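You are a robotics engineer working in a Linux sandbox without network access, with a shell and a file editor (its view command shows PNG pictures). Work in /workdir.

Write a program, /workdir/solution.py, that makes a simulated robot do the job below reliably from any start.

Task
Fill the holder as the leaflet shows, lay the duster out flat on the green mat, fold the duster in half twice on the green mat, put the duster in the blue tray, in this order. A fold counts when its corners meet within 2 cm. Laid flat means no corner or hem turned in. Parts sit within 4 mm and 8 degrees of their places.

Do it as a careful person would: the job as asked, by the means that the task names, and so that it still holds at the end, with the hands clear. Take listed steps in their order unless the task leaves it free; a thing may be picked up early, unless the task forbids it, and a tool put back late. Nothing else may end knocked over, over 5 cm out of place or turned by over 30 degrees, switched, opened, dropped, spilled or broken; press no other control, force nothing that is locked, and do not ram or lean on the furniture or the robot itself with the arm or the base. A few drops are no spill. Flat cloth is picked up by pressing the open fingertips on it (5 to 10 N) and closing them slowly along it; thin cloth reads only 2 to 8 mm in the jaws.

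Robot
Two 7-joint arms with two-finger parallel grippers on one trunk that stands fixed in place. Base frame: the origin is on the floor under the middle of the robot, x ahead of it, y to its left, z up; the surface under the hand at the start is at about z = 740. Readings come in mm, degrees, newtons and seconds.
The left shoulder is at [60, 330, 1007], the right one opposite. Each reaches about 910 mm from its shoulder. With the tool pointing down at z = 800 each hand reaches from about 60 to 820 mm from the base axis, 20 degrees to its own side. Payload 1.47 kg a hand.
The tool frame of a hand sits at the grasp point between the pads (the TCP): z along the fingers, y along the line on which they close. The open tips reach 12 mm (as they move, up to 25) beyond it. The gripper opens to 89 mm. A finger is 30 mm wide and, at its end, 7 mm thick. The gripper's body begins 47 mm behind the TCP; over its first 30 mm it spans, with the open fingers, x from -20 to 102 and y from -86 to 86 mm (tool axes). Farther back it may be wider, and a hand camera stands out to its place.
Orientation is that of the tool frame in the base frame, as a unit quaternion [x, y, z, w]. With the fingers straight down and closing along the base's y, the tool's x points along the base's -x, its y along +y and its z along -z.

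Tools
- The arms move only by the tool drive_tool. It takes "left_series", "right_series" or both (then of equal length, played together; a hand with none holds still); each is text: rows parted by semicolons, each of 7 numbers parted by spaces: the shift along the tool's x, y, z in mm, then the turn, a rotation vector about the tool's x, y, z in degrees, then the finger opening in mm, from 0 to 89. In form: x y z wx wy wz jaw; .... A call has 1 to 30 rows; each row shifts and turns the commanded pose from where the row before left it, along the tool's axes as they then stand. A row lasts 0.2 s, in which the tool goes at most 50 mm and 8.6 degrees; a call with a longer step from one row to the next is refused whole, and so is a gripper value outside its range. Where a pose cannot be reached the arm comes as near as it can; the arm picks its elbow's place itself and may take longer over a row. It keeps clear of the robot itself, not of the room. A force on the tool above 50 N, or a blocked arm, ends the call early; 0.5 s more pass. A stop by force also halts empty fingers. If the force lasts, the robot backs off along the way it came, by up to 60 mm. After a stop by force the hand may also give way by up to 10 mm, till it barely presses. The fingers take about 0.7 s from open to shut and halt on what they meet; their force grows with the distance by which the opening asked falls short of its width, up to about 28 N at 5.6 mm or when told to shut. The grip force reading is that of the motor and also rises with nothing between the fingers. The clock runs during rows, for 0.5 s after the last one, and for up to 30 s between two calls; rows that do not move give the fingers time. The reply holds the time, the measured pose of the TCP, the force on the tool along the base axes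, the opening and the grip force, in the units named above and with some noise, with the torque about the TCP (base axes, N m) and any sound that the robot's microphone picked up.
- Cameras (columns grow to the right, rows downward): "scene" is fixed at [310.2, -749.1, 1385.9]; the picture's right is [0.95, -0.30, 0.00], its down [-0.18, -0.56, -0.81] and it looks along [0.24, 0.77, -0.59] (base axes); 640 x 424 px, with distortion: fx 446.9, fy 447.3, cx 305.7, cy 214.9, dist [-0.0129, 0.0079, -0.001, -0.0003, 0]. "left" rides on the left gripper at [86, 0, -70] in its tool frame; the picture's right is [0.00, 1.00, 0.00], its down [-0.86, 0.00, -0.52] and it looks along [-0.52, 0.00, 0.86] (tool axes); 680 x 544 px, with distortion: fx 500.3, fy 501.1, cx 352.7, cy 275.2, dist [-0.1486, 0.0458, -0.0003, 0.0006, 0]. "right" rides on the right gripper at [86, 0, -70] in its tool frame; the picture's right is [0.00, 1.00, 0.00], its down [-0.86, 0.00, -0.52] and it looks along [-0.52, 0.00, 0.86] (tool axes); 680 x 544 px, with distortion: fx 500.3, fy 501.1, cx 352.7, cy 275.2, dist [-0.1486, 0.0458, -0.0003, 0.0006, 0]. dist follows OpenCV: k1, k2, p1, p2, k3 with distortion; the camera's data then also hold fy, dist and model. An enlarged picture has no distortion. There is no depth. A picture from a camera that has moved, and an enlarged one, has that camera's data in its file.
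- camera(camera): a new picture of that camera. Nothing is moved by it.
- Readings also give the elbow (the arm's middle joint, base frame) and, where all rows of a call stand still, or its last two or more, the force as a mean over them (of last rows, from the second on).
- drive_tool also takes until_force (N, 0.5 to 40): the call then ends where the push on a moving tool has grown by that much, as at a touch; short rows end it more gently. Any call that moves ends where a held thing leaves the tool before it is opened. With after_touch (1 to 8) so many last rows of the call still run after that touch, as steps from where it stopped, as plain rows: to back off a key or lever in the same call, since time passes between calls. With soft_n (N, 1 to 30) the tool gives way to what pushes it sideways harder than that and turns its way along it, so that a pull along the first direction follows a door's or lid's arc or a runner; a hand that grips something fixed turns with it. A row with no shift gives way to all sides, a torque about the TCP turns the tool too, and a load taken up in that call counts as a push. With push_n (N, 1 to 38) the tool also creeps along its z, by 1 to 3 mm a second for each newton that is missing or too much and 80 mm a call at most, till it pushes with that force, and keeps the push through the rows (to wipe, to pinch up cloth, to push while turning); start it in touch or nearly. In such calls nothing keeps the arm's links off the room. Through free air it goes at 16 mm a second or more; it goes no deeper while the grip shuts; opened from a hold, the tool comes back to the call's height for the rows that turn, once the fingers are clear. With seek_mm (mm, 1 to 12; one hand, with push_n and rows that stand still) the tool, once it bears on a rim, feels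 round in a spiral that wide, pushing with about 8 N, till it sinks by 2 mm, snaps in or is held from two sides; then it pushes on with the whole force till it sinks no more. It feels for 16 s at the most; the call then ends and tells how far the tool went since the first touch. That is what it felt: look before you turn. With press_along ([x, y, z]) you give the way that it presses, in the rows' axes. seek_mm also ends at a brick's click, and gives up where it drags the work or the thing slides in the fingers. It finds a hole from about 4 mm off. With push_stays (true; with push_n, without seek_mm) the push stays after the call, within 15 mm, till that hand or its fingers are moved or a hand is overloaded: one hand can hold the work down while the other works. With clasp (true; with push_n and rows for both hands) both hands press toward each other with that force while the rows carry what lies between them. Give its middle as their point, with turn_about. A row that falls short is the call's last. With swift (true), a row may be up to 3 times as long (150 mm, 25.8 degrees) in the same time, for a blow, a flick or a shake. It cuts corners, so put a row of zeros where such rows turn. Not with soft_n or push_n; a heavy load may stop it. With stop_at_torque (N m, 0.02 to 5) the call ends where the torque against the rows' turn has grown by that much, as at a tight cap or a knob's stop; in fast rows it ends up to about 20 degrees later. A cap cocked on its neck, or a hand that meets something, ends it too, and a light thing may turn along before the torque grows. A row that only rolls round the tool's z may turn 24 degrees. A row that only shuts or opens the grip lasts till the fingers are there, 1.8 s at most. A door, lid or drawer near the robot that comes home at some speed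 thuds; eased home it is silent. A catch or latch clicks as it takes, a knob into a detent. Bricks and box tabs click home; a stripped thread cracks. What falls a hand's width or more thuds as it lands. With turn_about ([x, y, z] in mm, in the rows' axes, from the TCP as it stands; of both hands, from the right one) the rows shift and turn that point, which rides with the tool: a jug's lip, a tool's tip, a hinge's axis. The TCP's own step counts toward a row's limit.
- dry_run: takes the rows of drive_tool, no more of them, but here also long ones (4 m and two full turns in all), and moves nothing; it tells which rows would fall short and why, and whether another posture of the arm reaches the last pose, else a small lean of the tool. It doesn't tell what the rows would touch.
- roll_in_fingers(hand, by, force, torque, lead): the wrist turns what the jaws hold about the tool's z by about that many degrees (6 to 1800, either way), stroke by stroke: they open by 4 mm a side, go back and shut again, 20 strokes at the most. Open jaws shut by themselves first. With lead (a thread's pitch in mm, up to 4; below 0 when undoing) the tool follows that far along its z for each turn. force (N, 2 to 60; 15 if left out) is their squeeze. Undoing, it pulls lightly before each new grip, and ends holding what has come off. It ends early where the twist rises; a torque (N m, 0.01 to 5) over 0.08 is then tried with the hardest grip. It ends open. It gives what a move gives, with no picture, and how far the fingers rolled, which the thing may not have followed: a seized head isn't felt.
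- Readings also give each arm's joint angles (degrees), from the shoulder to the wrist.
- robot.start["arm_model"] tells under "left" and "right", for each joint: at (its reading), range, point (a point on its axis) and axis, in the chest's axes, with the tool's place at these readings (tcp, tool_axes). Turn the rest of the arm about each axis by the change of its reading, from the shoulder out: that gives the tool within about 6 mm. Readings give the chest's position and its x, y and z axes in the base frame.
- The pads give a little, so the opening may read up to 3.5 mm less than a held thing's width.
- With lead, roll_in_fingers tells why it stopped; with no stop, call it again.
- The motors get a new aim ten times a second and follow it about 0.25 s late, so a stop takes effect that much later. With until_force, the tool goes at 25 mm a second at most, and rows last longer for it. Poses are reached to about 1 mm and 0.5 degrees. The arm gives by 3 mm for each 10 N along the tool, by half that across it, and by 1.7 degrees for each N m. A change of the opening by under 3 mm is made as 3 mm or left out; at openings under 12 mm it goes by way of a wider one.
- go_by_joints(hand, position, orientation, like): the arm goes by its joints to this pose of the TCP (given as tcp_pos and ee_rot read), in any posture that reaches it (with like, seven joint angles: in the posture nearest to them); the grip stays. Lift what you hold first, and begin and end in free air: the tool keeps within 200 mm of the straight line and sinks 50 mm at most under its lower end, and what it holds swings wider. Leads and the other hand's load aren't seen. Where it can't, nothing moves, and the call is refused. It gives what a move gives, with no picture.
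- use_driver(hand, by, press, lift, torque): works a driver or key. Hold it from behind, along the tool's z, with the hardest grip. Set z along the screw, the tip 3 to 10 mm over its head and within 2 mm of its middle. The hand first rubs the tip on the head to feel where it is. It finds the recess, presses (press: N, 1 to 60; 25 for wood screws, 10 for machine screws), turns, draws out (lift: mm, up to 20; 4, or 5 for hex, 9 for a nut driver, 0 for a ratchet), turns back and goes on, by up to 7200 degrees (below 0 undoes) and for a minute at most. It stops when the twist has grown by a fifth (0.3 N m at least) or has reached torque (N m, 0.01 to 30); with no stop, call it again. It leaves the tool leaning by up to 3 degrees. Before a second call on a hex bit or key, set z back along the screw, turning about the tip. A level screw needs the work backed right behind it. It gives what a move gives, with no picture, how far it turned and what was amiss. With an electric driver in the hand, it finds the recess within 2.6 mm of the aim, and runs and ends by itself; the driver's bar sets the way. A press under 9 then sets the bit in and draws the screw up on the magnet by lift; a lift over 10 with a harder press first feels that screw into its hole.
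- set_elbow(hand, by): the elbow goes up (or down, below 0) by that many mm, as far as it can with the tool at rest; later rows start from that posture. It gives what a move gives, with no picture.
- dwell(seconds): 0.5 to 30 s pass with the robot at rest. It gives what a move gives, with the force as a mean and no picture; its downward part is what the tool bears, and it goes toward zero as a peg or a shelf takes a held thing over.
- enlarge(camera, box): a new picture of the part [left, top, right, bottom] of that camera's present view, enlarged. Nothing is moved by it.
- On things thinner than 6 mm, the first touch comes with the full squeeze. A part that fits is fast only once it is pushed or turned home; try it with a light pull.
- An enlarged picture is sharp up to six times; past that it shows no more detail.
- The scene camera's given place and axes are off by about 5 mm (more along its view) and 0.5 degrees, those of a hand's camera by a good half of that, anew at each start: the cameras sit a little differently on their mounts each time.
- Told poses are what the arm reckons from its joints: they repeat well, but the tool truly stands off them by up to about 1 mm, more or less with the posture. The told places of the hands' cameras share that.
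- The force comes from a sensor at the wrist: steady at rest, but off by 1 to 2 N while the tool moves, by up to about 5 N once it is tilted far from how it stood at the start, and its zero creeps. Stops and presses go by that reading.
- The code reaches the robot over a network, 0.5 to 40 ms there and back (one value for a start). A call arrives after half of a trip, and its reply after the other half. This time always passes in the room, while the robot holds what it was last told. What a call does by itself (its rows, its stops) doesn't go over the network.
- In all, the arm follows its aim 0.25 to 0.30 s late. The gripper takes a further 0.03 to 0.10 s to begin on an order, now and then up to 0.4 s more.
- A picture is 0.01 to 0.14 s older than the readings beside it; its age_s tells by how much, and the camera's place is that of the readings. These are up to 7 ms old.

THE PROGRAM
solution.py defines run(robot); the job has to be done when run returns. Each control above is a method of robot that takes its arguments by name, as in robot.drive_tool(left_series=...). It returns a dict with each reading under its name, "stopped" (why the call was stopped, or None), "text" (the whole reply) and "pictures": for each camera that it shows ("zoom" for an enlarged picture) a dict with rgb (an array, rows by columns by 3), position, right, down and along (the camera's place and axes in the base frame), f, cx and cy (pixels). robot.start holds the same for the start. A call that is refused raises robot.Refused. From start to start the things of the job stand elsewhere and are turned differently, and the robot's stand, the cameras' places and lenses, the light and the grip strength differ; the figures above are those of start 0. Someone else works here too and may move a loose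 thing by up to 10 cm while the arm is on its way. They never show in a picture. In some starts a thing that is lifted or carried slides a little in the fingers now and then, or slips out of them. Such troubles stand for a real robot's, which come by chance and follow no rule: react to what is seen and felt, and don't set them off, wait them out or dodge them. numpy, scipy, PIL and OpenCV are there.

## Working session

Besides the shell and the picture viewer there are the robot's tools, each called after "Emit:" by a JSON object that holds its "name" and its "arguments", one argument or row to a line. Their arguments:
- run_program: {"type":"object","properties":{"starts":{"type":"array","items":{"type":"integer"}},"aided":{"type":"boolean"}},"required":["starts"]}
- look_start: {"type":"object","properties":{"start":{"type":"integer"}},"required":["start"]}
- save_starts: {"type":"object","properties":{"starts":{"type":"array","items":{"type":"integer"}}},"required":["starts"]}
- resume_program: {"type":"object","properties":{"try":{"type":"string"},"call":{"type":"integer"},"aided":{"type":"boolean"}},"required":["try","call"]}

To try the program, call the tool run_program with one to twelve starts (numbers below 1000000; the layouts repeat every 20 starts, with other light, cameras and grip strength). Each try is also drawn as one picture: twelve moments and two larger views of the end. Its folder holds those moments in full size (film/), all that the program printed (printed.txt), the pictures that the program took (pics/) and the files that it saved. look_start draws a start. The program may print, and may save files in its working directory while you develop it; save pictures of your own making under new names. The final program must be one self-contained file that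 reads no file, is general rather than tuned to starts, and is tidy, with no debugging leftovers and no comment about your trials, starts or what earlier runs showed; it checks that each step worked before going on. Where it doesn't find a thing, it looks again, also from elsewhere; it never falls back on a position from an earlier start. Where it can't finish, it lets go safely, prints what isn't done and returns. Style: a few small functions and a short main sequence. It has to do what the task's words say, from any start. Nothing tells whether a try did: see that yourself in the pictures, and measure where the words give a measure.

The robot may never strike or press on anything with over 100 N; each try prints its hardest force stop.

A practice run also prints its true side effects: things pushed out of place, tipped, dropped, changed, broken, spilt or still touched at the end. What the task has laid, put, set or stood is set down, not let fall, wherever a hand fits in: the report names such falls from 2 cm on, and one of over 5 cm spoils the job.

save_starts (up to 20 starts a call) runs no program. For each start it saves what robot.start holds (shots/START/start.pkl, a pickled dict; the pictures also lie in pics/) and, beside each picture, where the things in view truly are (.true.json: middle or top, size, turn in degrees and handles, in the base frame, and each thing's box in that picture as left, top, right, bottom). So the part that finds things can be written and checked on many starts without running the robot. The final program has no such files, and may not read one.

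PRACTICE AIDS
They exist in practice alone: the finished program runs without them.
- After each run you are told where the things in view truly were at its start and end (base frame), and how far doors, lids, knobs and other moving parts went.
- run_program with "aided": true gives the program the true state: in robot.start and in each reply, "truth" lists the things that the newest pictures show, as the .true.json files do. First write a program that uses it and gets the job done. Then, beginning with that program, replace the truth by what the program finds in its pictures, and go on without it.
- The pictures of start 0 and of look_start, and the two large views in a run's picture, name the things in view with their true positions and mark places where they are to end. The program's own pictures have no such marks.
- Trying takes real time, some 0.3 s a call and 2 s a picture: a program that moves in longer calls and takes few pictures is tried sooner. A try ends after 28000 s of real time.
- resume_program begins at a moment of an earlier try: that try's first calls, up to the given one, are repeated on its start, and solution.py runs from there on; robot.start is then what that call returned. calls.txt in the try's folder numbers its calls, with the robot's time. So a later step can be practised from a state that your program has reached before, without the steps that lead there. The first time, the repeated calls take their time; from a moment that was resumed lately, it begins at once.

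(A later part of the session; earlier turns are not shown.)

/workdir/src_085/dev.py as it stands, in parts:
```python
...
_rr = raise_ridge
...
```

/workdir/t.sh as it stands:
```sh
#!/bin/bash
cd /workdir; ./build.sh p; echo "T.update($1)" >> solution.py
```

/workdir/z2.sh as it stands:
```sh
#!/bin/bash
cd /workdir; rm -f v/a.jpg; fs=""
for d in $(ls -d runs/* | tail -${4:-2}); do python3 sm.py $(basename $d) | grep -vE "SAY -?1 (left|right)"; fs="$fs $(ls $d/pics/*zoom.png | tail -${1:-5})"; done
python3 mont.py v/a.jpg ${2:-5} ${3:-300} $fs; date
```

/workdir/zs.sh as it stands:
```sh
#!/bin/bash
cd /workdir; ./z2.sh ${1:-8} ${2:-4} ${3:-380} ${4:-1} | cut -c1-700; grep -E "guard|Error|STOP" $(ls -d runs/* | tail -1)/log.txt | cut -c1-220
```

```bash
cd /workdir && cat src/dev.py; d=$(ls -d runs/* | tail -1); echo $d; cat $d/log.txt | cut -c1-300 | tail -40; tail -30 $d/calls.txt | cut -c1-200
```

```text
# ================================================================ DEV HOOKS
import pickle, time, builtins, functools
np.set_printoptions(suppress=True, linewidth=250, precision=1)
class Dev:
    t0 = time.time(); truth = {}; n = 0; clock = 0; calls = 0; arms = None; limit = 1e9
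def fmt(v):
    if isinstance(v, Picture): return 'pic%d' % v.n
    if isinstance(v, Part): return v.name
    if isinstance(v, (float, np.floating)): return '%.2f' % v
    if isinstance(v, np.ndarray): return str(np.round(v, 2 if np.abs(v).max(initial=0) <= 1 else 1).tolist()).replace(' ', '') if v.size < 20 else 'arr%s' % (v.shape,)
    if isinstance(v, (tuple, list)): return '(' + ' '.join(fmt(x) for x in v[:8]) + ')'
    if isinstance(v, dict): return '{' + ' '.join(fmt(k) + ':' + fmt(x) for k, x in v.items()) + '}'
    return str(v) if isinstance(v, (str, int, bool, np.bool_, np.integer, type(None))) else '.'
def log(*a):
    with open('log.txt', 'a') as f: builtins.print('%4.0f %5.1f #%d' % (time.time() - Dev.t0, Dev.clock, Dev.calls), *[fmt(x) for x in a], file=f)
class Spy:
    def __init__(s, r):
        s.r = r; s.start = r.start; s.Refused = r.Refused
        for t in r.start.get('truth', []): Dev.truth[t['name']] = t
    def __getattr__(s, name):
        def call(**kw):
            r = getattr(s.r, name)(**kw); Dev.calls += 1
            Dev.clock = r.get('clock', Dev.clock)
            for t in r.get('truth', []): Dev.truth[t['name']] = t
            if name == 'camera': Dev.shot = r['pictures'][kw['camera']]; Dev.hand = kw['camera']
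            if name == 'drive_tool':
                extra = {k: str(v)[:110] for k, v in r.items() if k not in ('stopped', 'text', 'clock', 'truth', 'pictures') and not k.startswith(('stop', 'left_', 'right_', 'chest', 'left joints', 'right joints'))}
                for h in SIDE:
                    if h + '_series' in kw:
                        y, p, ro = Rotation.from_matrix(Rotation.from_quat(r[h + '_ee_rot']).as_matrix() * [-1, 1, -1]).as_euler('ZYX', degrees=True)
                        log('  mv', h[0], np.array([*r[h + '_tcp_pos'], y, -p, ro]), 'F', np.array(r[h + '_force']), 'w', r[h + '_opening'], 'q', np.round(r[h + '_joint angles']).astype(int), *[k for k in kw if 'series' not in k])
                st = r['stopped'] or ''
                if 'as much as was asked' in st: log('  mv touch')
                elif st: log('  STOP', st[:200])
                if extra: log('  NOTE', *[k[:5] + v[v.find(': '):][:70] for k, v in extra.items()])
            return r
        return call
_look = Arms.look
def look(self, hand):
    p = _look(self, hand); Dev.n += 1; p.n = Dev.n
    shot = dict(Dev.shot); shot['rgb'] = cv2.imencode('.jpg', shot['rgb'][:, :, ::-1], [cv2.IMWRITE_JPEG_QUALITY, 97, cv2.IMWRITE_JPEG_SAMPLING_FACTOR, cv2.IMWRITE_JPEG_SAMPLING_FACTOR_444])[1]
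    with open('pics.pkl', 'ab') as f: pickle.dump(dict(n=p.n, hand=hand, shot=shot, white=self.white[hand], pose=self.pose(hand), jaw=self.opening(hand), truth=dict(Dev.truth), clock=Dev.clock), f)
    return p
Arms.look = look
def trace(*names):
    for name in names:
        owner, _, attr = name.rpartition('.')
        f = getattr(globals()[owner], attr) if owner else globals().get(name)
        if f is None: continue
        def g(*a, _f=f, _n=attr, **k):
            r = _f(*a, **k); log(_n, *[x for x in a if not isinstance(x, (Arms, Table))], '->', r); return r
        if owner: setattr(globals()[owner], attr, g)
        else: globals()[name] = g
def snap(arms, centre, half=200):
    if not hasattr(Dev, 'sc'): Dev.sc = arms.robot.start.get('pictures', {}).get('scene') or arms.robot.camera(camera='scene')['pictures']['scene']
    c = Dev.sc
    q = np.array([c['right'], c['down'], c['along']]) @ (np.array(centre) - c['position'])
    u, v, k = c['cx'] + c['f'] * q[0] / q[2], c['cy'] + c['f'] * q[1] / q[2], half * c['f'] / q[2]
    try: arms.robot.enlarge(camera='scene', box=[int(max(0, u - 1.5 * k)), int(max(0, v - k)), int(min(640, u + 1.5 * k)), int(min(424, v + k))])
    except arms.robot.Refused: pass
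def true_cloth(tag=''):
    d = Dev.truth.get('duster')
    if not d: return
    c = np.array(d['own_corners'])
    log('TRUE', tag, c.astype(int), 'open', d['lies_open'], 'top', d['top_z'], 'sides', length(c - np.roll(c, -1, 0)).round().astype(int))
    return c
trace('fit_flat', 'take', 'see_held', 'see_hole', 'insert', 'seat', 'turn_up', 'rake', 'holder_is_full', 'Table.see_tray', 'misfit', 'lies_clear', 'Table.see_holder', 'Table.see_part', 'pinch_up', 'approach', )
def act(name):
    f = globals()[name]
    def g(arms, *a, **k):
        n = Dev.calls; log('>>', name)
        if name == 'fold' and a[2] is FOLDS[0]: closeup(arms, a[0], a[1], a[1].frame)
        r = f(arms, *a, **k); Dev.last = name
        log('ACT' if Dev.calls > n else 'ACT no' if name == 'wipe' else 'skip', name + (str(np.argmin(length(hem_spots(a[1]) - a[2]))) if name == 'wipe' else '*' if name == 'spread' and a[3] else ('_first' if a[2] is FOLDS[0] else '_second') if name == 'fold' else ''), r); return r
    globals()[name] = g
for name in ('spread', 'wipe', 'drag_out', 'fold', 'put_away'): act(name)
_lac = look_at_cloth
def look_at_cloth(arms, table, *a, **k):
    cloth = _lac(arms, table, *a, **k); own = true_cloth()
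    log('SEEN p%d' % Dev.n, 'area', openness(cloth), 'flaws', flaws(cloth).round().astype(int), 'dents', dents(cloth).round().astype(int), 'edges', length(edges_of(cloth.frame)).round().astype(int), 'frame', cloth.frame[:, :2].round().astype(int))
    if getattr(Dev, 'last', '') in ('fold', 'put_away'): closeup(arms, table, cloth, cloth.frame); Dev.last = ''
    if time.time() - Dev.t0 > Dev.limit: raise Unfinished('dev time')
    return cloth
def held_log(name):
    f = globals()[name]
    def g(arms, hands, *a, **k):
        log('HELD', [arms.opening(h) for h in hands], int(length(span(arms))) if len(hands) == 2 else '', '-' if a and a[0][0] < -0.5 else '')
        return f(arms, hands, *a, **k)
    globals()[name] = g
_po0 = pinch_once
def pinch_once(arms, pinches, *a):
    _po0(arms, pinches, *a)
    if len(pinches) == 1 and length(span(arms)) < 125: log('SAY', 'pinch', *[arms.opening(h) for h in pinches])
_ef = exact_frame
def exact_frame(arms, table, cloth):
    fr = _ef(arms, table, cloth); log('EXACT', fr[:, :2], np.array(Dev.truth['duster']['own_corners']).astype(int) if 'duster' in Dev.truth else ''); return fr
def own(): return np.array(Dev.truth['duster']['own_corners'])
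def gap(): return length(own() - own()[:, None]).max()
def mark_halves(down, second):
    low = np.argsort(np.argsort(own() @ down)) >= 2
    if second: Dev.order = [int(np.flatnonzero((Dev.inner == i) & (low == l))[0]) for i, l in ((0, 1), (1, 1), (1, 0), (0, 0))]; Dev.down = down; Dev.hd = None
    else: Dev.inner = low
def pairs(tag):
    c = own()[Dev.order]; v = np.cross(Dev.down, UP); v = -v * np.sign(v[0])
    log('SAY', 'pinch ' + tag, np.array([(c[1] - c[0]) @ Dev.down, (c[1] - c[0]) @ v]).round().astype(int), np.array([(c[3] - c[2]) @ Dev.down, (c[2] - c[3]) @ v]).round().astype(int), int((c[1] - c[2]) @ Dev.down))
def stack(cloth, away=None):
    c, f = own()[Dev.order], cloth.frame
    k = int(np.argmin(length(f - c.mean(axis=0)))); ax = [unit(f[k] - f[(k + 1) % 4]), unit(f[k] - f[k - 1])]
    if Dev.hd is None: Dev.hd = int(np.argmax(np.array(ax) @ (heading(180) if away is None else away)))
    u, v = ax[Dev.hd], ax[1 - Dev.hd]; q = (c - at_height(f[k], 743)) @ np.array([u, v, UP]).T
    log('SAY', 'STACK u', q[:, 0].round().astype(int), 'v', q[:, 1].round().astype(int), 'z', q[:, 2].round().astype(int), 'gap %.0f/%.0f' % (length(q[:, :2] - q[:, None, :2]).max(), gap()), 'top', int(Dev.truth['duster']['top_z'] - 742))
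    return f[k], u, v, q
_pf = plan_fold
def plan_fold(table, ends, skew, how, goal):
    r = _pf(table, ends, skew, how, goal); log('SAY', 'pinch', 'k%.1f' % skew)
    if 'duster' in Dev.truth and r[1]:
        try:
            mark_halves(heading(-r[2]), how is FOLDS[1])
            if how is FOLDS[1]: pairs('s')
        except IndexError: Dev.order = [0, 1, 2, 3]; Dev.down = heading(-r[2]); Dev.hd = None; log('SAY', 'pinch order?')
    return r
def STEP(arms, tag, hand):
    arms.robot.enlarge(camera=hand, box=[130, 160, 570, 480]); pairs(tag)
_rr = raise_ridge
def raise_ridge(arms, table, *a):
    _rr(arms, table, *a)
_grip = Arms.grip
def grip(self, hands, jaw, *a, **k):
    r = _grip(self, hands, jaw, *a, **k)
    if jaw in (0, LIGHT) and len(hands) == 1 and self.pose(list(hands)[0])[2] < 790 and self.opening(list(hands)[0]) < 13:
        log('SAY', 'pinch', 'j%d' % jaw, self.opening(list(hands)[0]))
    return r
Arms.grip = grip
def STAGE(arms, near, tag):
    c = np.mean([fingertips(arms.pose(h)) for h in SIDE], axis=0)
    snap(arms, c, 90); arms.robot.enlarge(camera=near, box=[190, 250, 510, 480])
    if 'duster' in Dev.truth:
        c = np.array(Dev.truth['duster']['own_corners'])
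        log('STAGE', tag, c.astype(int), length(c - np.roll(c, -1, 0)).astype(int), [arms.opening(h) for h in SIDE])
held_log('release'); held_log('tip_over')
_hm = hands_meet
def hands_meet(poses, jaws):
    r = _hm(poses, jaws)
    if r: log('NOTE guard', poses['left'][-1], poses['right'][-1])
    return r
def closeup(arms, table, cloth, points):
    hand = Dev.hand
    p = Picture(Dev.shot, arms.white[hand], arms.pose(hand), 89); px = p.pixels(np.array(points))
    lo, hi = np.maximum(px.min(0) - 25, 0).astype(int), np.minimum(px.max(0) + 25, [679, 543]).astype(int)
    try: arms.robot.enlarge(camera=hand, box=[*lo.tolist(), *hi.tolist()])
    except arms.robot.Refused: pass
def see(arms, table):
    return look_at_cloth(arms, table)
def resumed(robot):
    arms = Arms(Spy(robot)); t = Table(); arms.robot.camera(camera='scene'); T = Dev.truth
    t.mat = Flat(at_height(T['green mat']['top'], 742), 0, MAT_SIZE)
    t.holder = Flat(at_height(T['wooden holder']['centre'], 768), T['wooden holder']['yaw'], HOLDER_SIZE)
    t.tray = Flat(at_height(T['blue tray'].get('centre') or T['blue tray']['top'], 760), T['blue tray']['yaw'], TRAY_SIZE)
    t.seated = set(PARTS); t.duster = np.array(T['duster']['centre']); log('HOLDER DONE')
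    return arms, t
def peek(arms, hand):
    arms.robot.enlarge(camera=hand, box=[130, 150, 570, 543]); snap(arms, fingertips(arms.pose(hand)) - 30 * UP, 80)
RNG = np.random.default_rng()
def corner_shots(arms, table, cloth):
    c, u, v, q = stack(cloth); out = unit(u + v)
    for off, height in ((None, 0),):
        hand = Dev.hand
        if off:
            cands = [(strain(h, p), h, p) for h in SIDE for yaw in (bearing(out) + 180, bearing(out), bearing(out) + 90, bearing(out) - 90) for lean, roll in [{0: (-51, 0), 180: (-5, 0), 90: (-31, 0), 270: (-31, 0)}[round(yaw - bearing(out) - 180) % 360]]
                     for p in [pose_with(CAMERA, c + off * out * (1 if lean != -31 else 0.75) + height * UP, yaw, lean, roll)]]
            cost, hand, pose = cheapest(cands)
            if cost > 100: return
            arms.travel_alone(hand, pose, jaw=OPEN, settle=1)
        p = arms.look(hand); px = p.pixels(c + np.array([[15, 15], [-70, 15], [-70, -70], [15, -70]]) @ [u, v])
        lo, hi = np.maximum(px.min(0), 0).astype(int), np.minimum(px.max(0), [679, 543]).astype(int)
        try: z = arms.robot.enlarge(camera=hand, box=[*lo.tolist(), *hi.tolist()])['pictures']['zoom']
        except arms.robot.Refused: continue
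        z = dict(z); z['rgb'] = cv2.imencode('.png', z['rgb'][:, :, ::-1])[1]
        with open('corners.pkl', 'ab') as f: pickle.dump(dict(shot=z, c=c, u=u, v=v, q=q, off=off, frame=cloth.frame, outline=cloth.outline, white=arms.white[hand], call=Dev.calls), f)
runs/101_start210
   4 356.5 #2 HOLDER DONE
   4 356.5 #2 SAY pinch [58,48,26,5,6]
   4 356.5 #2 >> fold
   5 356.5 #2 SAY pinch k0.2
   5 356.5 #2 SAY pinch s [3,-2] [2,5] 277
  10 360.1 #3   mv l [428.4,400.8,1060.5,-179.8,-14.6,-0.2] F [0.5,-0.3,0.4] w 88.50 q [-27,-33,12,135,11,64,-20]
  10 360.1 #3   mv r [477.2,25.4,801.0,-179.2,0.1,0.1] F [0.0,-0.3,0.8] w 76.00 q [100,68,-80,104,70,75,0]
  10 360.1 #3 approach {right:(0 [476.2,24.8,770.3,-179.3,0.0,0.0] 76 [0.0,0.0,0.0] 6.50)} 30 -> True
  15 362.7 #4   mv r [476.6,24.6,761.3,-179.2,-0.1,-0.3] F [-0.2,0.5,2.3] w 76.00 q [99,69,-75,105,73,71,-2] until_force
  15 362.7 #4   mv touch
  20 364.0 #5   mv r [476.6,24.2,760.7,-179.2,-0.2,-0.3] F [-0.9,0.7,6.0] w 76.80 q [99,69,-75,105,73,71,-2] push_n
  33 367.3 #6   mv r [477.3,23.6,769.2,-179.5,-0.5,-0.1] F [0.3,-0.6,6.6] w 15.20 q [99,69,-76,105,72,71,-1] push_n
  36 368.1 #7   mv r [476.0,24.5,772.9,-179.4,-0.3,-0.2] F [0.3,0.2,0.6] w 14.00 q [99,68,-76,105,72,71,-1]
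  41 369.2 #8   mv r [476.0,24.5,772.9,-179.4,-0.3,-0.2] F [0.4,0.1,0.6] w 26.50 q [99,68,-76,105,72,71,-1]
  47 370.7 #9   mv r [433.6,24.3,779.2,-179.1,-29.8,0.1] F [-0.2,0.3,1.3] w 26.00 q [128,78,-77,128,87,42,2]
  47 370.7 #9 HELD (26.00 88.50) 468 
  58 372.7 #10   mv l [428.4,400.7,1060.4,-179.8,-14.6,-0.2] F [0.2,-0.2,0.2] w 25.50 q [-27,-33,12,135,11,64,-20]
  58 372.7 #10   mv r [433.3,24.0,778.6,-179.0,-29.7,0.1] F [0.2,0.2,1.2] w 26.00 q [128,78,-77,128,87,43,2]
  61 373.4 #11   mv l [428.0,400.4,1066.7,-179.8,-14.6,-0.2] F [0.4,-0.5,0.2] w 25.50 q [-27,-33,11,134,11,64,-20]
  61 373.4 #11   mv r [433.5,23.8,784.4,-179.0,-29.7,0.1] F [0.2,0.1,0.8] w 26.00 q [128,77,-78,128,86,43,2]
  66 375.3 #12   mv l [428.1,511.3,1066.3,-179.8,-14.6,0.0] F [0.6,-0.1,0.2] w 25.50 q [-31,-24,1,128,8,64,-33]
  66 375.3 #12   mv r [432.9,-86.4,899.4,-179.0,-29.7,0.0] F [0.4,0.2,0.8] w 26.00 q [137,68,-99,144,75,49,-10]
  66 375.3 #12 ACT fold_second None
  70 378.2 #13   mv l [430.7,399.1,1059.1,179.9,-14.9,-0.3] F [0.4,-0.3,0.3] w 25.50 q [-26,-32,11,135,11,63,-20]
  70 378.2 #13   mv r [428.7,-400.1,1061.0,179.8,-15.1,0.1] F [0.2,0.1,1.0] w 26.00 q [117,43,-144,134,33,72,-39]
  79 386.0 #15   mv l [367.5,24.6,1105.6,179.9,-30.9,-0.0] F [0.5,-0.2,0.4] w 88.50 q [-19,-50,53,126,25,62,24]
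  79 386.0 #15   mv r [429.2,-400.5,1059.8,-179.9,-15.1,0.3] F [0.5,0.2,0.7] w 88.80 q [-1,-33,-9,136,-3,62,-8]
  80 386.0 #16 TRUE  [[403,-88,744],[400,-85,747],[406,135,754],[401,137,743]] open 0.42 top 776.00 sides [5,220,12,225]
  80 386.0 #16 SEEN p1 area 0.39 flaws [129,129,130,130,49,128,49,128] dents [4,3,3,2] edges [138,222,137,219] frame [[537,131],[399,133],[399,-89],[536,-87]]
  81 386.0 #17 SAY STACK u [-3,-6,-2,-7] v [-218,-221,4,2] z [4,1,0,11] gap 225/225 top 34
  81 386.0 #17 DONE
164 325.4 s drive_tool
165 328.3 s drive_tool
166 329.6 s drive_tool
167 338.2 s drive_tool
168 339.1 s drive_tool
169 342.3 s drive_tool
170 347.0 s drive_tool
171 348.4 s drive_tool
172 349.3 s drive_tool
173 351.2 s drive_tool
174 355.0 s drive_tool
175 355.0 s camera
176 355.5 s enlarge
177 356.5 s dwell
178 356.5 s camera
179 360.1 s drive_tool
180 362.7 s drive_tool
181 364.0 s drive_tool
182 367.3 s drive_tool
183 368.1 s drive_tool
184 369.2 s drive_tool
185 370.7 s drive_tool
186 372.7 s drive_tool
187 373.4 s drive_tool
188 375.3 s drive_tool
189 378.2 s drive_tool
190 383.3 s go_by_joints
191 386.0 s drive_tool
192 386.0 s camera
193 386.4 s enlarge
```

```bash
cd /workdir && python3 - <<'E'
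s=open('src/dev.py').read()
s=s.replace("""_rr = raise_ridge
def raise_ridge(arms, table, *a):
    _rr(arms, table, *a)
""","")
open('src/dev.py','w').write(s)
E
./t.sh "" ; tail -3 solution.py
```

```text
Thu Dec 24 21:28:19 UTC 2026
    log('DONE')
T = dict(d=58, inset=48, run=26, lift=5, slide=6)
T.update()
```

Emit:
{"name": "resume_program", "arguments": {
  "try": "085_start210",
  "call": 176,
  "aided": true
}}

```text
start 210: the program ran to its end; ended at 415 s after 31 calls; force stops 0; side effects: none; picture: runs/102_start210/film.png
truly, at the start (base frame, mm): wooden holder middle [657.0, 242.0, 755.0], turned 91.0 degrees; spray bottle middle [544.0, 30.0, 799.0], turned -5.0 degrees; glue stick middle [601.0, -8.0, 786.0], turned -28.0 degrees; grease pot middle [539.0, -52.0, 766.0], turned 179.0 degrees; oil bottle middle [701.0, -60.0, 791.0], turned 166.0 degrees; nozzle tube middle [586.0, 90.0, 774.0], turned -108.0 degrees; duster middle [490.0, 299.0, 756.0], its own corners [[583.0, 331.0, 741.0], [539.0, 268.0, 769.0], [398.0, 242.0, 741.0], [433.0, 376.0, 742.0]], 26% lying open; green mat top [547.0, 52.0, 742.0], turned -90.0 degrees; blue tray top [521.0, -259.0, 744.0], turned -94.0 degrees; blue tray middle [521.0, -259.0, 751.0], turned -94.0 degrees
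truly, at the end (base frame, mm): wooden holder middle [683.0, 242.0, 755.0], turned 91.0 degrees; spray bottle middle [686.0, 152.0, 809.0], turned 16.0 degrees; glue stick middle [684.0, 197.0, 795.0], turned -88.0 degrees; grease pot middle [682.0, 246.0, 775.0], turned 169.0 degrees; oil bottle middle [683.0, 300.0, 799.0], turned -94.0 degrees; nozzle tube middle [682.0, 339.0, 781.0], turned -157.0 degrees; duster middle [459.0, 8.0, 748.0], its own corners [[367.0, -12.0, 741.0], [387.0, -41.0, 743.0], [376.0, -12.0, 756.0], [365.0, -11.0, 742.0]], 26% lying open; green mat top [547.0, 52.0, 742.0], turned -90.0 degrees; blue tray top [521.0, -259.0, 744.0], turned -94.0 degrees
```

```bash
cd /workdir && ./zs.sh 2 4 440 1
```

```text
== 102_start210 pokes 0 seats 0 ups 0 stops 0 notes 0; end 172s
P[58,48,26,5,6] Pk0.2 Ps [3,-2] [2,5] 277 Pj0 5.50 Pj7 6.50 Pg [14,-11] [14,-1] 219 (5.5 6.5) 78>fold_second 27 #30 p1 d[11,2,17,15] e[139,160,154,142] GAP 37 [[-2,1,1],[20,-29,2],[9,0,15]]
!SAY STACK u [-35,-5,-2,-13] v [-1,-15,-15,-20] z [0,-2,-1,13] gap 36/37 top 27
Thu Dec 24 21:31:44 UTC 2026
```

View /workdir/v/a.jpg

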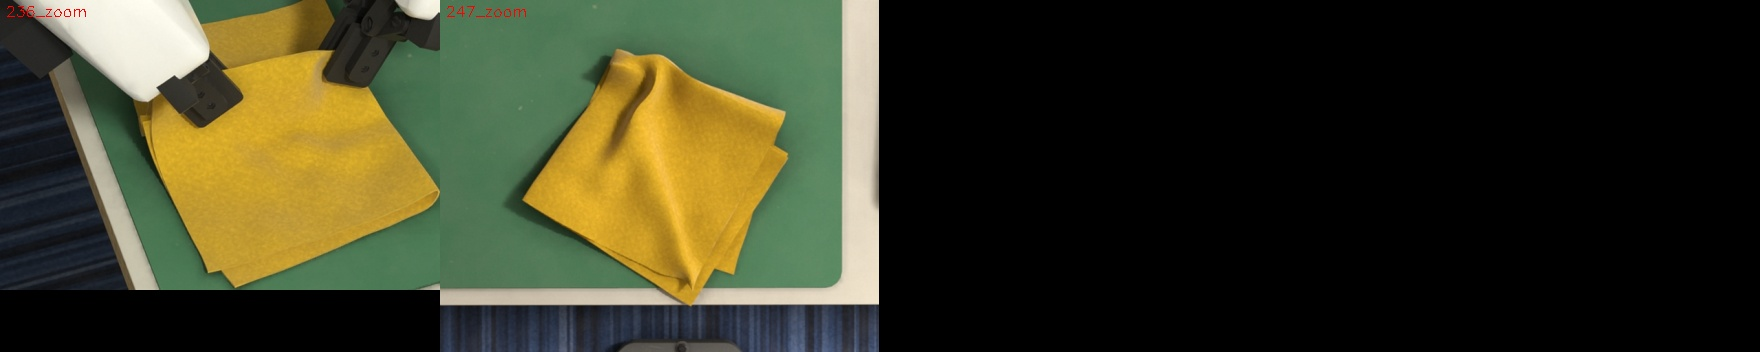

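```bash
cd /workdir && cut -c1-200 runs/102_start210/log.txt | sed -n 6,50p; cat src/p_ridge.py; grep -E "SAY|  mv" runs/100_start210/log.txt | cut -c1-170
```

```text
   5 360.2 #3   mv l [428.9,400.0,1060.6,180.0,-14.9,-0.2] F [0.5,-0.3,0.6] w 88.50 q [-28,-33,12,135,12,63,-21]
   5 360.2 #3   mv r [476.8,25.0,800.9,-179.0,-0.0,0.0] F [0.3,0.0,0.7] w 76.00 q [100,67,-80,104,70,75,-1]
   5 360.2 #3 approach {right:(0 [476.2,24.8,770.3,-179.3,0.0,0.0] 76 [0.0,0.0,0.0] 6.50)} 30 -> True
   9 362.8 #4   mv r [476.9,24.8,761.3,-179.5,-0.1,-0.1] F [-0.3,0.0,2.0] w 76.00 q [99,70,-76,104,74,72,-1] until_force
   9 362.8 #4   mv touch
  12 364.1 #5   mv r [476.8,25.0,760.9,-179.5,-0.1,-0.1] F [-1.0,-0.5,6.3] w 76.50 q [99,70,-76,105,74,72,-1] push_n
  26 369.1 #6   mv r [476.8,25.1,769.3,-179.7,-0.3,0.0] F [1.0,-0.4,5.8] w 15.50 q [99,69,-76,105,73,72,-1] push_n
  28 369.8 #7   mv r [476.4,25.2,771.7,-179.7,-0.3,0.0] F [0.1,0.4,0.7] w 14.80 q [99,69,-76,105,72,72,-1]
  31 370.9 #8   mv r [476.0,24.9,771.6,-179.5,-0.1,-0.1] F [0.3,0.0,0.7] w 25.50 q [99,69,-76,105,72,72,-1]
  35 372.5 #9   mv r [433.5,24.5,779.6,-179.2,-29.9,0.2] F [0.1,0.0,1.2] w 25.50 q [128,78,-77,128,87,43,2]
  41 375.4 #10   mv l [529.7,136.2,900.6,-179.4,30.1,0.1] F [-0.2,-0.2,0.0] w 46.00 q [-5,39,33,78,-7,95,28]
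  45 377.1 #11   mv l [531.0,24.3,814.8,-179.4,30.3,0.1] F [0.0,0.0,-0.2] w 46.00 q [8,55,33,66,-10,89,37]
  55 379.8 #12   mv l [531.2,26.3,772.2,-178.6,29.4,-0.2] F [0.1,-0.1,1.8] w 46.00 q [8,58,31,69,-10,84,37] until_force
  55 379.8 #12   mv touch
  60 381.3 #13   mv l [531.4,25.2,775.8,-178.6,29.4,-0.2] F [-0.1,0.1,0.9] w 46.00 q [8,58,31,69,-10,84,37]
  67 382.9 #14   mv l [531.0,25.5,775.8,-178.6,29.4,-0.2] F [-0.1,-0.3,0.5] w 14.00 q [8,57,31,69,-10,84,37]
  92 388.6 #15   mv l [531.0,25.5,776.0,-178.6,29.4,-0.2] F [-0.1,-0.4,1.0] w 5.50 q [8,57,31,69,-10,84,37]
  92 388.6 #15 SAY pinch j0 5.50
  97 389.7 #16   mv r [427.8,24.2,779.1,-179.1,-29.9,0.1] F [0.9,0.0,1.0] w 13.50 q [129,78,-77,128,87,42,3]
 104 390.9 #17   mv r [427.9,24.3,779.1,-179.1,-29.9,0.1] F [0.8,0.2,1.4] w 6.50 q [129,78,-77,128,87,42,3]
 104 390.9 #17 SAY pinch j7 6.50
 108 391.8 #18   mv l [529.4,25.3,794.1,-178.6,29.4,-0.2] F [0.1,-0.3,-0.1] w 5.50 q [8,56,32,70,-10,86,37]
 108 391.8 #18   mv r [428.5,23.9,796.5,-179.1,-29.9,0.1] F [0.5,0.3,1.0] w 6.50 q [130,76,-79,129,84,43,3]
 109 391.8 #19 SAY pinch g [14,-11] [14,-1] 219
 137 397.2 #22   mv l [320.5,48.8,922.1,-74.0,24.9,-34.0] F [0.3,-0.1,-0.1] w 5.20 q [-7,-6,32,136,45,71,99]
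 137 397.2 #22   mv r [322.0,-52.9,925.5,-105.7,-25.8,-33.5] F [0.7,0.5,0.2] w 6.50 q [135,15,-114,135,53,80,-87]
 156 402.3 #23   mv l [515.3,48.4,776.3,-88.8,29.3,-0.1] F [0.0,-0.2,1.5] w 5.50 q [-5,29,32,124,33,22,84]
 156 402.3 #23   mv r [514.5,-53.6,776.1,-89.6,-29.7,0.0] F [0.8,0.4,0.5] w 6.50 q [154,-38,-130,126,0,19,-75]
 156 402.3 #23 HELD (5.50 6.50) 78 
 160 403.6 #24   mv l [527.3,48.2,775.4,-88.8,29.3,-0.1] F [0.1,0.0,0.2] w 31.50 q [-4,30,31,122,31,23,85]
 160 403.6 #24   mv r [527.9,-53.4,776.0,-89.6,-29.7,0.0] F [0.2,0.2,0.5] w 32.50 q [155,-40,-131,123,-1,21,-74]
 162 404.6 #25   mv l [533.6,48.4,784.1,-88.8,29.3,-0.1] F [0.4,-0.1,0.4] w 31.50 q [-4,30,30,120,31,25,86]
 162 404.6 #25   mv r [533.5,-53.8,783.8,-89.6,-29.7,0.0] F [0.4,0.3,0.5] w 32.50 q [155,-39,-130,122,-1,22,-74]
 164 406.5 #26   mv l [533.9,158.3,899.6,-88.8,29.3,0.0] F [0.5,0.0,0.4] w 31.50 q [-18,9,29,123,34,48,79]
 164 406.5 #26   mv r [533.2,-163.3,900.0,-89.7,-29.9,0.0] F [0.7,0.3,0.6] w 32.50 q [122,-22,-109,124,12,43,-88]
 164 406.5 #26 ACT fold_second None
 167 410.7 #27   mv l [431.4,400.2,1060.1,179.9,-15.1,-0.0] F [0.4,-0.6,0.5] w 31.50 q [-19,-32,5,135,7,62,-17]
 167 410.7 #27   mv r [429.1,-400.2,1059.5,179.8,-15.2,-0.0] F [0.6,0.3,0.7] w 32.50 q [21,-37,-26,135,-16,64,3]
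 170 414.5 #29   mv l [429.8,400.5,1059.8,180.0,-15.1,0.0] F [0.5,-0.2,0.3] w 88.80 q [-19,-32,5,135,7,62,-17]
 170 414.5 #29   mv r [373.9,-2.6,1105.4,179.7,-30.9,-0.1] F [0.5,-0.1,1.0] w 88.80 q [2,-30,44,123,-2,57,47]
 171 414.5 #30 TRUE  [[367,-12,741],[387,-41,743],[376,-12,756],[365,-11,742]] open 0.26 top 769.00 sides [35,34,18,2]
 171 414.5 #30 SEEN p1 area 0.27 flaws [128,128,113,125,124,127,124,127] dents [11,2,17,15] edges [139,160,154,142] frame [[557,37],[441,112],[356,-23],[495,-91]]
 172 414.5 #31 SAY STACK u [-35,-5,-2,-13] v [-1,-15,-15,-20] z [0,-2,-1,13] gap 36/37 top 27
 172 414.5 #31 DONE
def ST(arms, tag, pic=False):
    arms.robot.camera(camera='scene'); pairs(tag)
    if pic: snap(arms, np.array([440, 20, 755]), 85)
def raise_ridge(arms, table, hems, crease):
    place, obstacles, bite = crease + T['d'] * unit(hems - crease), table.obstacles(), T['bite']
    cost, pose, hand = cheapest((*easy_pose(hand, place, bearing(crease - hems) + flip, obstacles, LEANS, bite), hand)
                                for hand, flip in product(SIDE, (0, 180)))
    pinches = {hand: Pinch(cost, pose, bite, press=T['press'])}
    if cost < 120 and approach(arms, pinches, 30):
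        touch_down(arms, pinches)
        rub_fingers(arms, pinches, T['to']); ST(arms, 'rub')
        arms.shift([hand], 6 * UP, speed=80)
        nip_lightly(arms, hand)
        if T['up']:
            arms.move({hand: [shifted(arms.pose(hand), T['up'] * UP), shifted(arms.pose(hand), T['up'] * UP * T['back'])]}, speed=60)
        arms.grip([hand], 24)
        arms.shift([hand], 50 * UP, speed=80); ST(arms, 'free', True)
def take_ridge(arms, pinches):
    hems, crease = pinches
    touch_down(arms, pinches)
    arms.drive({hand: [[0] * 6 + [arms.jaws[hand]]] * 4 for hand in pinches}, push_n=4)
    arms.shift(pinches, T['lift'] * UP)
    slide_fingers(arms, {crease: 0 * UP}, 14)
    arms.grip([crease], 0)
    slide_fingers(arms, {hems: 0 * UP}, 14)
    nip_lightly(arms, hems); ST(arms, 'hems')
    arms.move(parted(poses_of(arms, SIDE, 18), -3), speed=60); ST(arms, 'lift')
    arms.shift(SIDE, 25 * UP, speed=80); ST(arms, 'high', True)
def run(robot):
    try:
        arms, table = resumed(robot); how = FOLDS[1]; log('SAY', 'pinch', str(list(T.values())).replace(' ', ''))
        Dev.inner = np.array([1, 0, 0, 1], bool)
        fr = np.array([[532.8,162.8,746],[395.4,162.2,746],[399.7,-114.1,746],[535.6,-112.2,746]]); cloth = Cloth(None, None, None, None, fr, True)
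        ends = hem_spots(cloth)[4:][how.edges]; line = ends[0] - ends[1]
        cost, grasps, turn, tip = plan_fold(table, ends + np.outer(np.multiply(how.insets, [-1, 1]), unit(line)), 0.2, how, np.array([515, 0, 755]))
        pinches = {hand: Pinch(cost, pose, how.bite) for hand, pose in grasps.items()}
        raise_ridge(arms, table, *ends)
        approach(arms, pinches, 50); take_ridge(arms, pinches)
    except Exception:
        import traceback; log(traceback.format_exc()[-500:])
    log('DONE')
T = dict(d=50, bite=70, press=6.5, to=16, up=0, back=1, lift=6)
   4 356.5 #2 SAY pinch [58,76,0,16,4]
   4 356.5 #2 SAY pinch k0.2
   4 356.5 #2 SAY pinch s [3,-2] [2,5] 277
   8 360.1 #3   mv l [428.8,400.6,1061.1,-179.9,-14.6,-0.2] F [0.6,-0.3,0.6] w 88.50 q [-27,-33,12,135,11,64,-20]
   8 360.1 #3   mv r [476.6,24.7,800.4,-179.5,-0.1,-0.1] F [0.0,-0.4,0.7] w 76.00 q [100,68,-80,104,70,75,0]
  15 362.7 #4   mv r [476.4,25.2,761.3,-179.0,-0.3,-0.1] F [0.5,0.1,2.6] w 76.00 q [99,70,-76,105,74,72,-2] until_force
  15 362.7 #4   mv touch
  21 364.1 #5   mv r [476.8,25.3,760.8,-179.0,-0.2,-0.1] F [-1.5,-0.4,6.6] w 76.80 q [99,70,-75,105,74,71,-2] push_n
  39 367.4 #6   mv r [477.6,25.0,769.3,-179.1,-0.1,-0.1] F [0.4,-1.0,6.5] w 16.00 q [99,69,-76,104,72,72,-1] push_n
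  40 367.4 #7 SAY pinch rub [3,-2] [1,6] 222
  44 368.1 #8   mv r [476.0,25.3,771.8,-179.0,-0.0,0.0] F [0.4,0.1,0.7] w 14.80 q [99,69,-76,105,72,72,-1]
  58 370.5 #9   mv r [408.5,23.6,777.9,-179.0,-24.1,0.2] F [0.3,0.0,0.7] w 14.80 q [130,75,-79,129,84,48,3]
  59 370.5 #10 SAY pinch ran [1,-3] [4,0] 252
  62 370.5 #12 SAY pinch x [399,396,394,394]
  79 374.2 #13   mv l [529.1,25.4,819.4,-179.3,24.0,-0.2] F [0.1,0.1,0.3] w 46.50 q [6,49,33,77,-11,81,38]
  93 377.2 #14   mv l [528.0,25.0,770.7,-179.3,24.0,-0.2] F [-0.1,0.3,1.6] w 46.50 q [7,52,31,78,-12,75,38] until_force
  93 377.2 #14   mv touch
  97 377.9 #15   mv l [527.6,25.1,774.0,-179.3,24.0,-0.2] F [0.1,-0.4,0.4] w 46.50 q [7,52,32,79,-12,76,38]
 112 381.2 #16   mv l [528.7,25.2,775.9,-179.3,23.9,-0.0] F [0.0,-0.3,0.4] w 14.00 q [7,52,32,78,-12,76,38]
 117 382.3 #17   mv l [528.7,25.2,775.9,-179.3,23.9,-0.0] F [0.1,-0.3,0.3] w 0.00 q [7,52,32,78,-12,76,38]
 117 382.3 #17 SAY pinch j0 0.00
 123 383.5 #18   mv r [408.5,23.9,777.8,-179.0,-24.0,0.2] F [0.4,-0.1,1.2] w 4.00 q [130,75,-79,129,84,48,3]
 123 383.5 #18 SAY pinch j7 4.00
 124 383.5 #19 SAY pinch hems [0,-2] [4,-1] 231
 130 384.4 #20   mv l [527.7,24.8,793.5,-179.3,23.9,-0.0] F [0.1,-0.2,0.1] w 0.00 q [7,50,32,78,-11,77,38]
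 130 384.4 #20   mv r [409.8,24.1,795.1,-179.0,-24.0,0.2] F [0.4,0.1,0.7] w 4.00 q [130,74,-81,129,81,49,4]
 135 385.4 #21   mv l [527.2,25.2,818.0,-179.3,23.9,-0.0] F [0.1,0.2,0.0] w 0.00 q [6,48,32,78,-10,80,38]
 135 385.4 #21   mv r [410.2,23.8,820.9,-179.0,-24.0,0.2] F [0.5,0.2,0.8] w 4.00 q [132,72,-85,129,77,51,4]
 137 385.4 #22 SAY pinch high [0,-3] [4,0] 192
```

```bash
cd /workdir && cp src/5_cloth.py src/new_ridge_5.txt && diff src_085/5_cloth.py src/5_cloth.py | grep '^<' ; for f in 1_head 2_vision 3_arms 4_holder 6_main; do diff -q src_085/$f.py src/$f.py; done; for r in $(ls -d runs/08[6-9]* runs/09* runs/100*); do echo "$r: $(grep SAY $r/log.txt | sed 's/.*SAY //; s/pinch //' | tr '\n' '|' | cut -c1-330)"; done; sed -n 1,25p src/1_head.py
```

```text
< FOLDS = (Fold([0, 2], [16, 16], 38, 3, (DUSTER / 2, DUSTER), 0), Fold([1, 3], [20, 16], 46, 9, (DUSTER / 2, DUSTER / 2), 2.5))
< def raise_ridge(arms, table, hems, crease):
<     """Push up a ridge across the middle of a halved duster, near enough to the fold for both layers to follow."""
<     place, obstacles, bite = crease + 50 * unit(hems - crease), table.obstacles(), 70
<     cost, pose, hand = cheapest((*easy_pose(hand, place, bearing(crease - hems) + flip, obstacles, LEANS, bite), hand)
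<                                 for hand, flip in product(SIDE, (0, 180)))
<     pinches = {hand: Pinch(cost, pose, bite)}
<     if cost < 120 and approach(arms, pinches, 30):
<         touch_down(arms, pinches)
<         rub_fingers(arms, pinches, 16)
<         arms.shift([hand], 6 * UP, speed=80)
<         nip_lightly(arms, hand)
<         arms.grip([hand], 24)
<         arms.shift([hand], 45 * UP, speed=80)
< def take_ridge(arms, pinches):
<     """Take the ridge firmly at the fold and lightly at the hems, or else leave it; tell whether it is held.
<     A hard squeeze at the hems would drive the inner layer out of the outer one.
<     touch_down(arms, pinches)
<     arms.drive({hand: [[0] * 6 + [arms.jaws[hand]]] * 4 for hand in pinches}, push_n=4)
<     arms.shift(pinches, 6 * UP)
<     arms.grip([crease], 14, steps=3)
<     arms.grip([crease], 0)
<     arms.grip([hems], 14, steps=3)
<     nip_lightly(arms, hems)
<     held = arms.move(parted(poses_of(arms, SIDE, 18), -3), speed=60) and bool(holding(arms, [crease]))
<     if how is FOLDS[1]:
<         raise_ridge(arms, table, *ends)
<     if cost < 230 and approach(arms, pinches, 45) and (take_ridge if how is FOLDS[1] else take_cloth)(arms, pinches):
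runs/086_start210: k0.2|s [3,-2] [2,5] 277|j7 4.80|j0 8.50|j7 5.20|grip [21,-11] [3,5] 234|hang [-13,-5] [1,-18] -5|tip [-15,-7] [1,-16] -4|edge [-17,-2] [1,-17] -6|drag [-18,29] [-1,6] -8|up [-17,29] [-2,6] -8|end [-17,29] [-2,6] -7|STACK u [-30,0,-27,-33] v [-2,-14,-11,-14] z [0,0,3,16] gap 33/37 top 20|
runs/087_start210: k0.2|s [3,-2] [2,5] 277|rub [11,-3] [2,5] 241|j7 4.80|nip [12,-5] [2,6] 244|free [12,-5] [1,6] 245|down [12,-6] [2,6] 246|j0 6.00|crease [13,-6] [3,6] 247|j7 5.20|hems [15,-10] [3,5] 239|lift [18,-12] [3,6] 232|
runs/088_start210: [50,86,6.5,16,0,1,6]|k0.2|s [3,-2] [2,5] 277|rub [7,-2] [2,5] 223|j7 6.50|free [10,-5] [3,6] 226|j0 4.50|j7 8.80|j0 8.50|hems [16,-11] [4,5] 217|lift [15,-10] [4,5] 206|high [16,-11] [4,6] 176|
runs/089_start210: [50,70,2.5,16,0,1,6]|k0.2|s [3,-2] [2,5] 277|rub [11,-3] [2,5] 248|j7 5.50|free [12,-4] [2,6] 245|j0 4.50|j7 6.50|hems [28,-15] [6,4] 229|lift [30,-15] [6,3] 218|high [30,-15] [5,4] 190|
runs/090_start210: [34,70,6.5,16,0,1,6]|k0.2|s [3,-2] [2,5] 277|rub [8,-2] [3,6] 256|j7 6.00|free [7,-3] [2,6] 258|j0 4.50|j7 4.50|hems [18,-13] [4,4] 243|lift [18,-14] [4,5] 235|high [18,-14] [3,5] 208|
runs/091_start210: [62,80,6.5,16,4,0,90,30]|s [3,-2] [2,5] 277|rub [7,-3] [1,5] 221|j0 7.50|hang [-4,28] [14,9] -15|down [-13,23] [10,18] -20|STACK u [-24,-1,-34,-52] v [-18,-27,-13,-7] z [0,0,1,14] gap 55/59 top 28|
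runs/092_start210: [75,80,6.5,16,4,7,90,30]|s [3,-2] [2,5] 277|rub [14,-4] [2,5] 226|j7 9.50|hang [-3,23] [37,-1] 32|down [81,-134] [41,-29] 31|STACK u [5,56,12,57] v [-96,50,104,81] z [-712,-726,-740,-742] gap 201/203 top -691|
runs/093_start210: [90,80,12,16,5,7,90,30]|s [3,-2] [2,5] 277|rub [16,-5] [2,6] 216|j7 11.20|hang [-39,7] [-17,-3] 32|down [-44,13] [-14,-6] 44|STACK u [-16,-17,-1,1] v [-142,-98,-30,-13] z [0,0,5,0] gap 130/129 top 32|
runs/094_start210: [0,24,14,58,76,6.5,16,0,1,6]|k0.2|s [3,-2] [2,5] 277|lean -24.00|rub [6,-3] [2,5] 229|j7 6.00|free [5,-4] [2,5] 231|j0 4.80|j7 7.20|hems [7,-5] [4,5] 237|high [10,-7] [4,5] 206|
runs/095_start210: [24,46,14,58,76,6.5,16,0,1,6]|k0.2|s [3,-2] [2,5] 277|lean -30.00|rub [5,-3] [2,5] 223|j7 5.20|free [4,-3] [2,5] 226|j0 3.50|j7 6.50|hems [9,-6] [7,1] 223|high [11,-6] [6,2] 182|
runs/096_start210: [0,46,14,58,76,6.5,16,0,1,22]|k0.2|s [3,-2] [2,5] 277|lean -24.00|rub [10,-4] [2,5] 234|j7 6.50|free [12,-7] [2,5] 234|j0 4.80|j7 5.20|hems [21,-14] [2,6] 238|high [30,-18] [7,5] 224|
runs/097_start210: [30,36,7,58,76,6.5,16,0,1,6]|k0.2|s [3,-2] [2,5] 277|lean -30.00|rub [5,-3] [2,6] 226|j7 6.00|free [4,-3] [2,5] 227|j0 4.00|w 10.80|hems [14,-15] [7,3] 232|high [19,-20] [6,2] 199|
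runs/098_start210: [24,36,14,58,76,6.5,16,12,1,6]|k0.2|s [3,-2] [2,5] 277|lean -30.00|rub [7,-3] [2,5] 231|j7 6.50|free [6,-4] [2,6] 229|j0 4.00|j7 10.50|j0 9.50|hems [13,-14] [2,6] 235|high [13,-15] [2,6] 209|
runs/099_start210: [58,76,1,16,4]|k0.2|s [3,-2] [2,5] 277|rub [4,-3] [1,6] 224|j7 7.20|ran [2,-6] [4,5] 240|x [395,389,401,396]|j0 0.00|j7 6.80|hems [3,-6] [4,4] 228|high [3,-6] [3,5] 209|
runs/100_start210: [58,76,0,16,4]|k0.2|s [3,-2] [2,5] 277|rub [3,-2] [1,6] 222|ran [1,-3] [4,0] 252|x [399,396,394,394]|j0 0.00|j7 4.00|hems [0,-2] [4,-1] 231|high [0,-3] [4,0] 192|
"""Fill the wooden holder, then lay the duster flat, fold it twice and put it in the tray.

Lengths are in mm and angles in degrees, in the robot's base frame. A hand's pose is
(x, y, z, yaw, lean, roll), with the fingers straight down where lean and roll are 0.
"""
from collections import namedtuple
from contextlib import suppress
from copy import copy
from itertools import combinations, permutations, product

import cv2
import numpy as np
from scipy import ndimage
from scipy.optimize import least_squares
from scipy.spatial import cKDTree
from scipy.spatial.transform import Rotation

UP = np.array([0.0, 0.0, 1.0])
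SIDE = {"left": 1, "right": -1}
OPEN = 89
CAMERA = np.array([86.0, 0.0, -70.0])
PLUMB_LEAN = -31
TABLE_Z, MAT_Z, HOLDER_Z = 740.0, 742.0, 768.0
MAT_SIZE, TRAY_SIZE, HOLDER_SIZE = (340, 340), (190, 190), (232, 58)
HOLE_DEPTH, HOLE_PLAY = 19, 0.8
```

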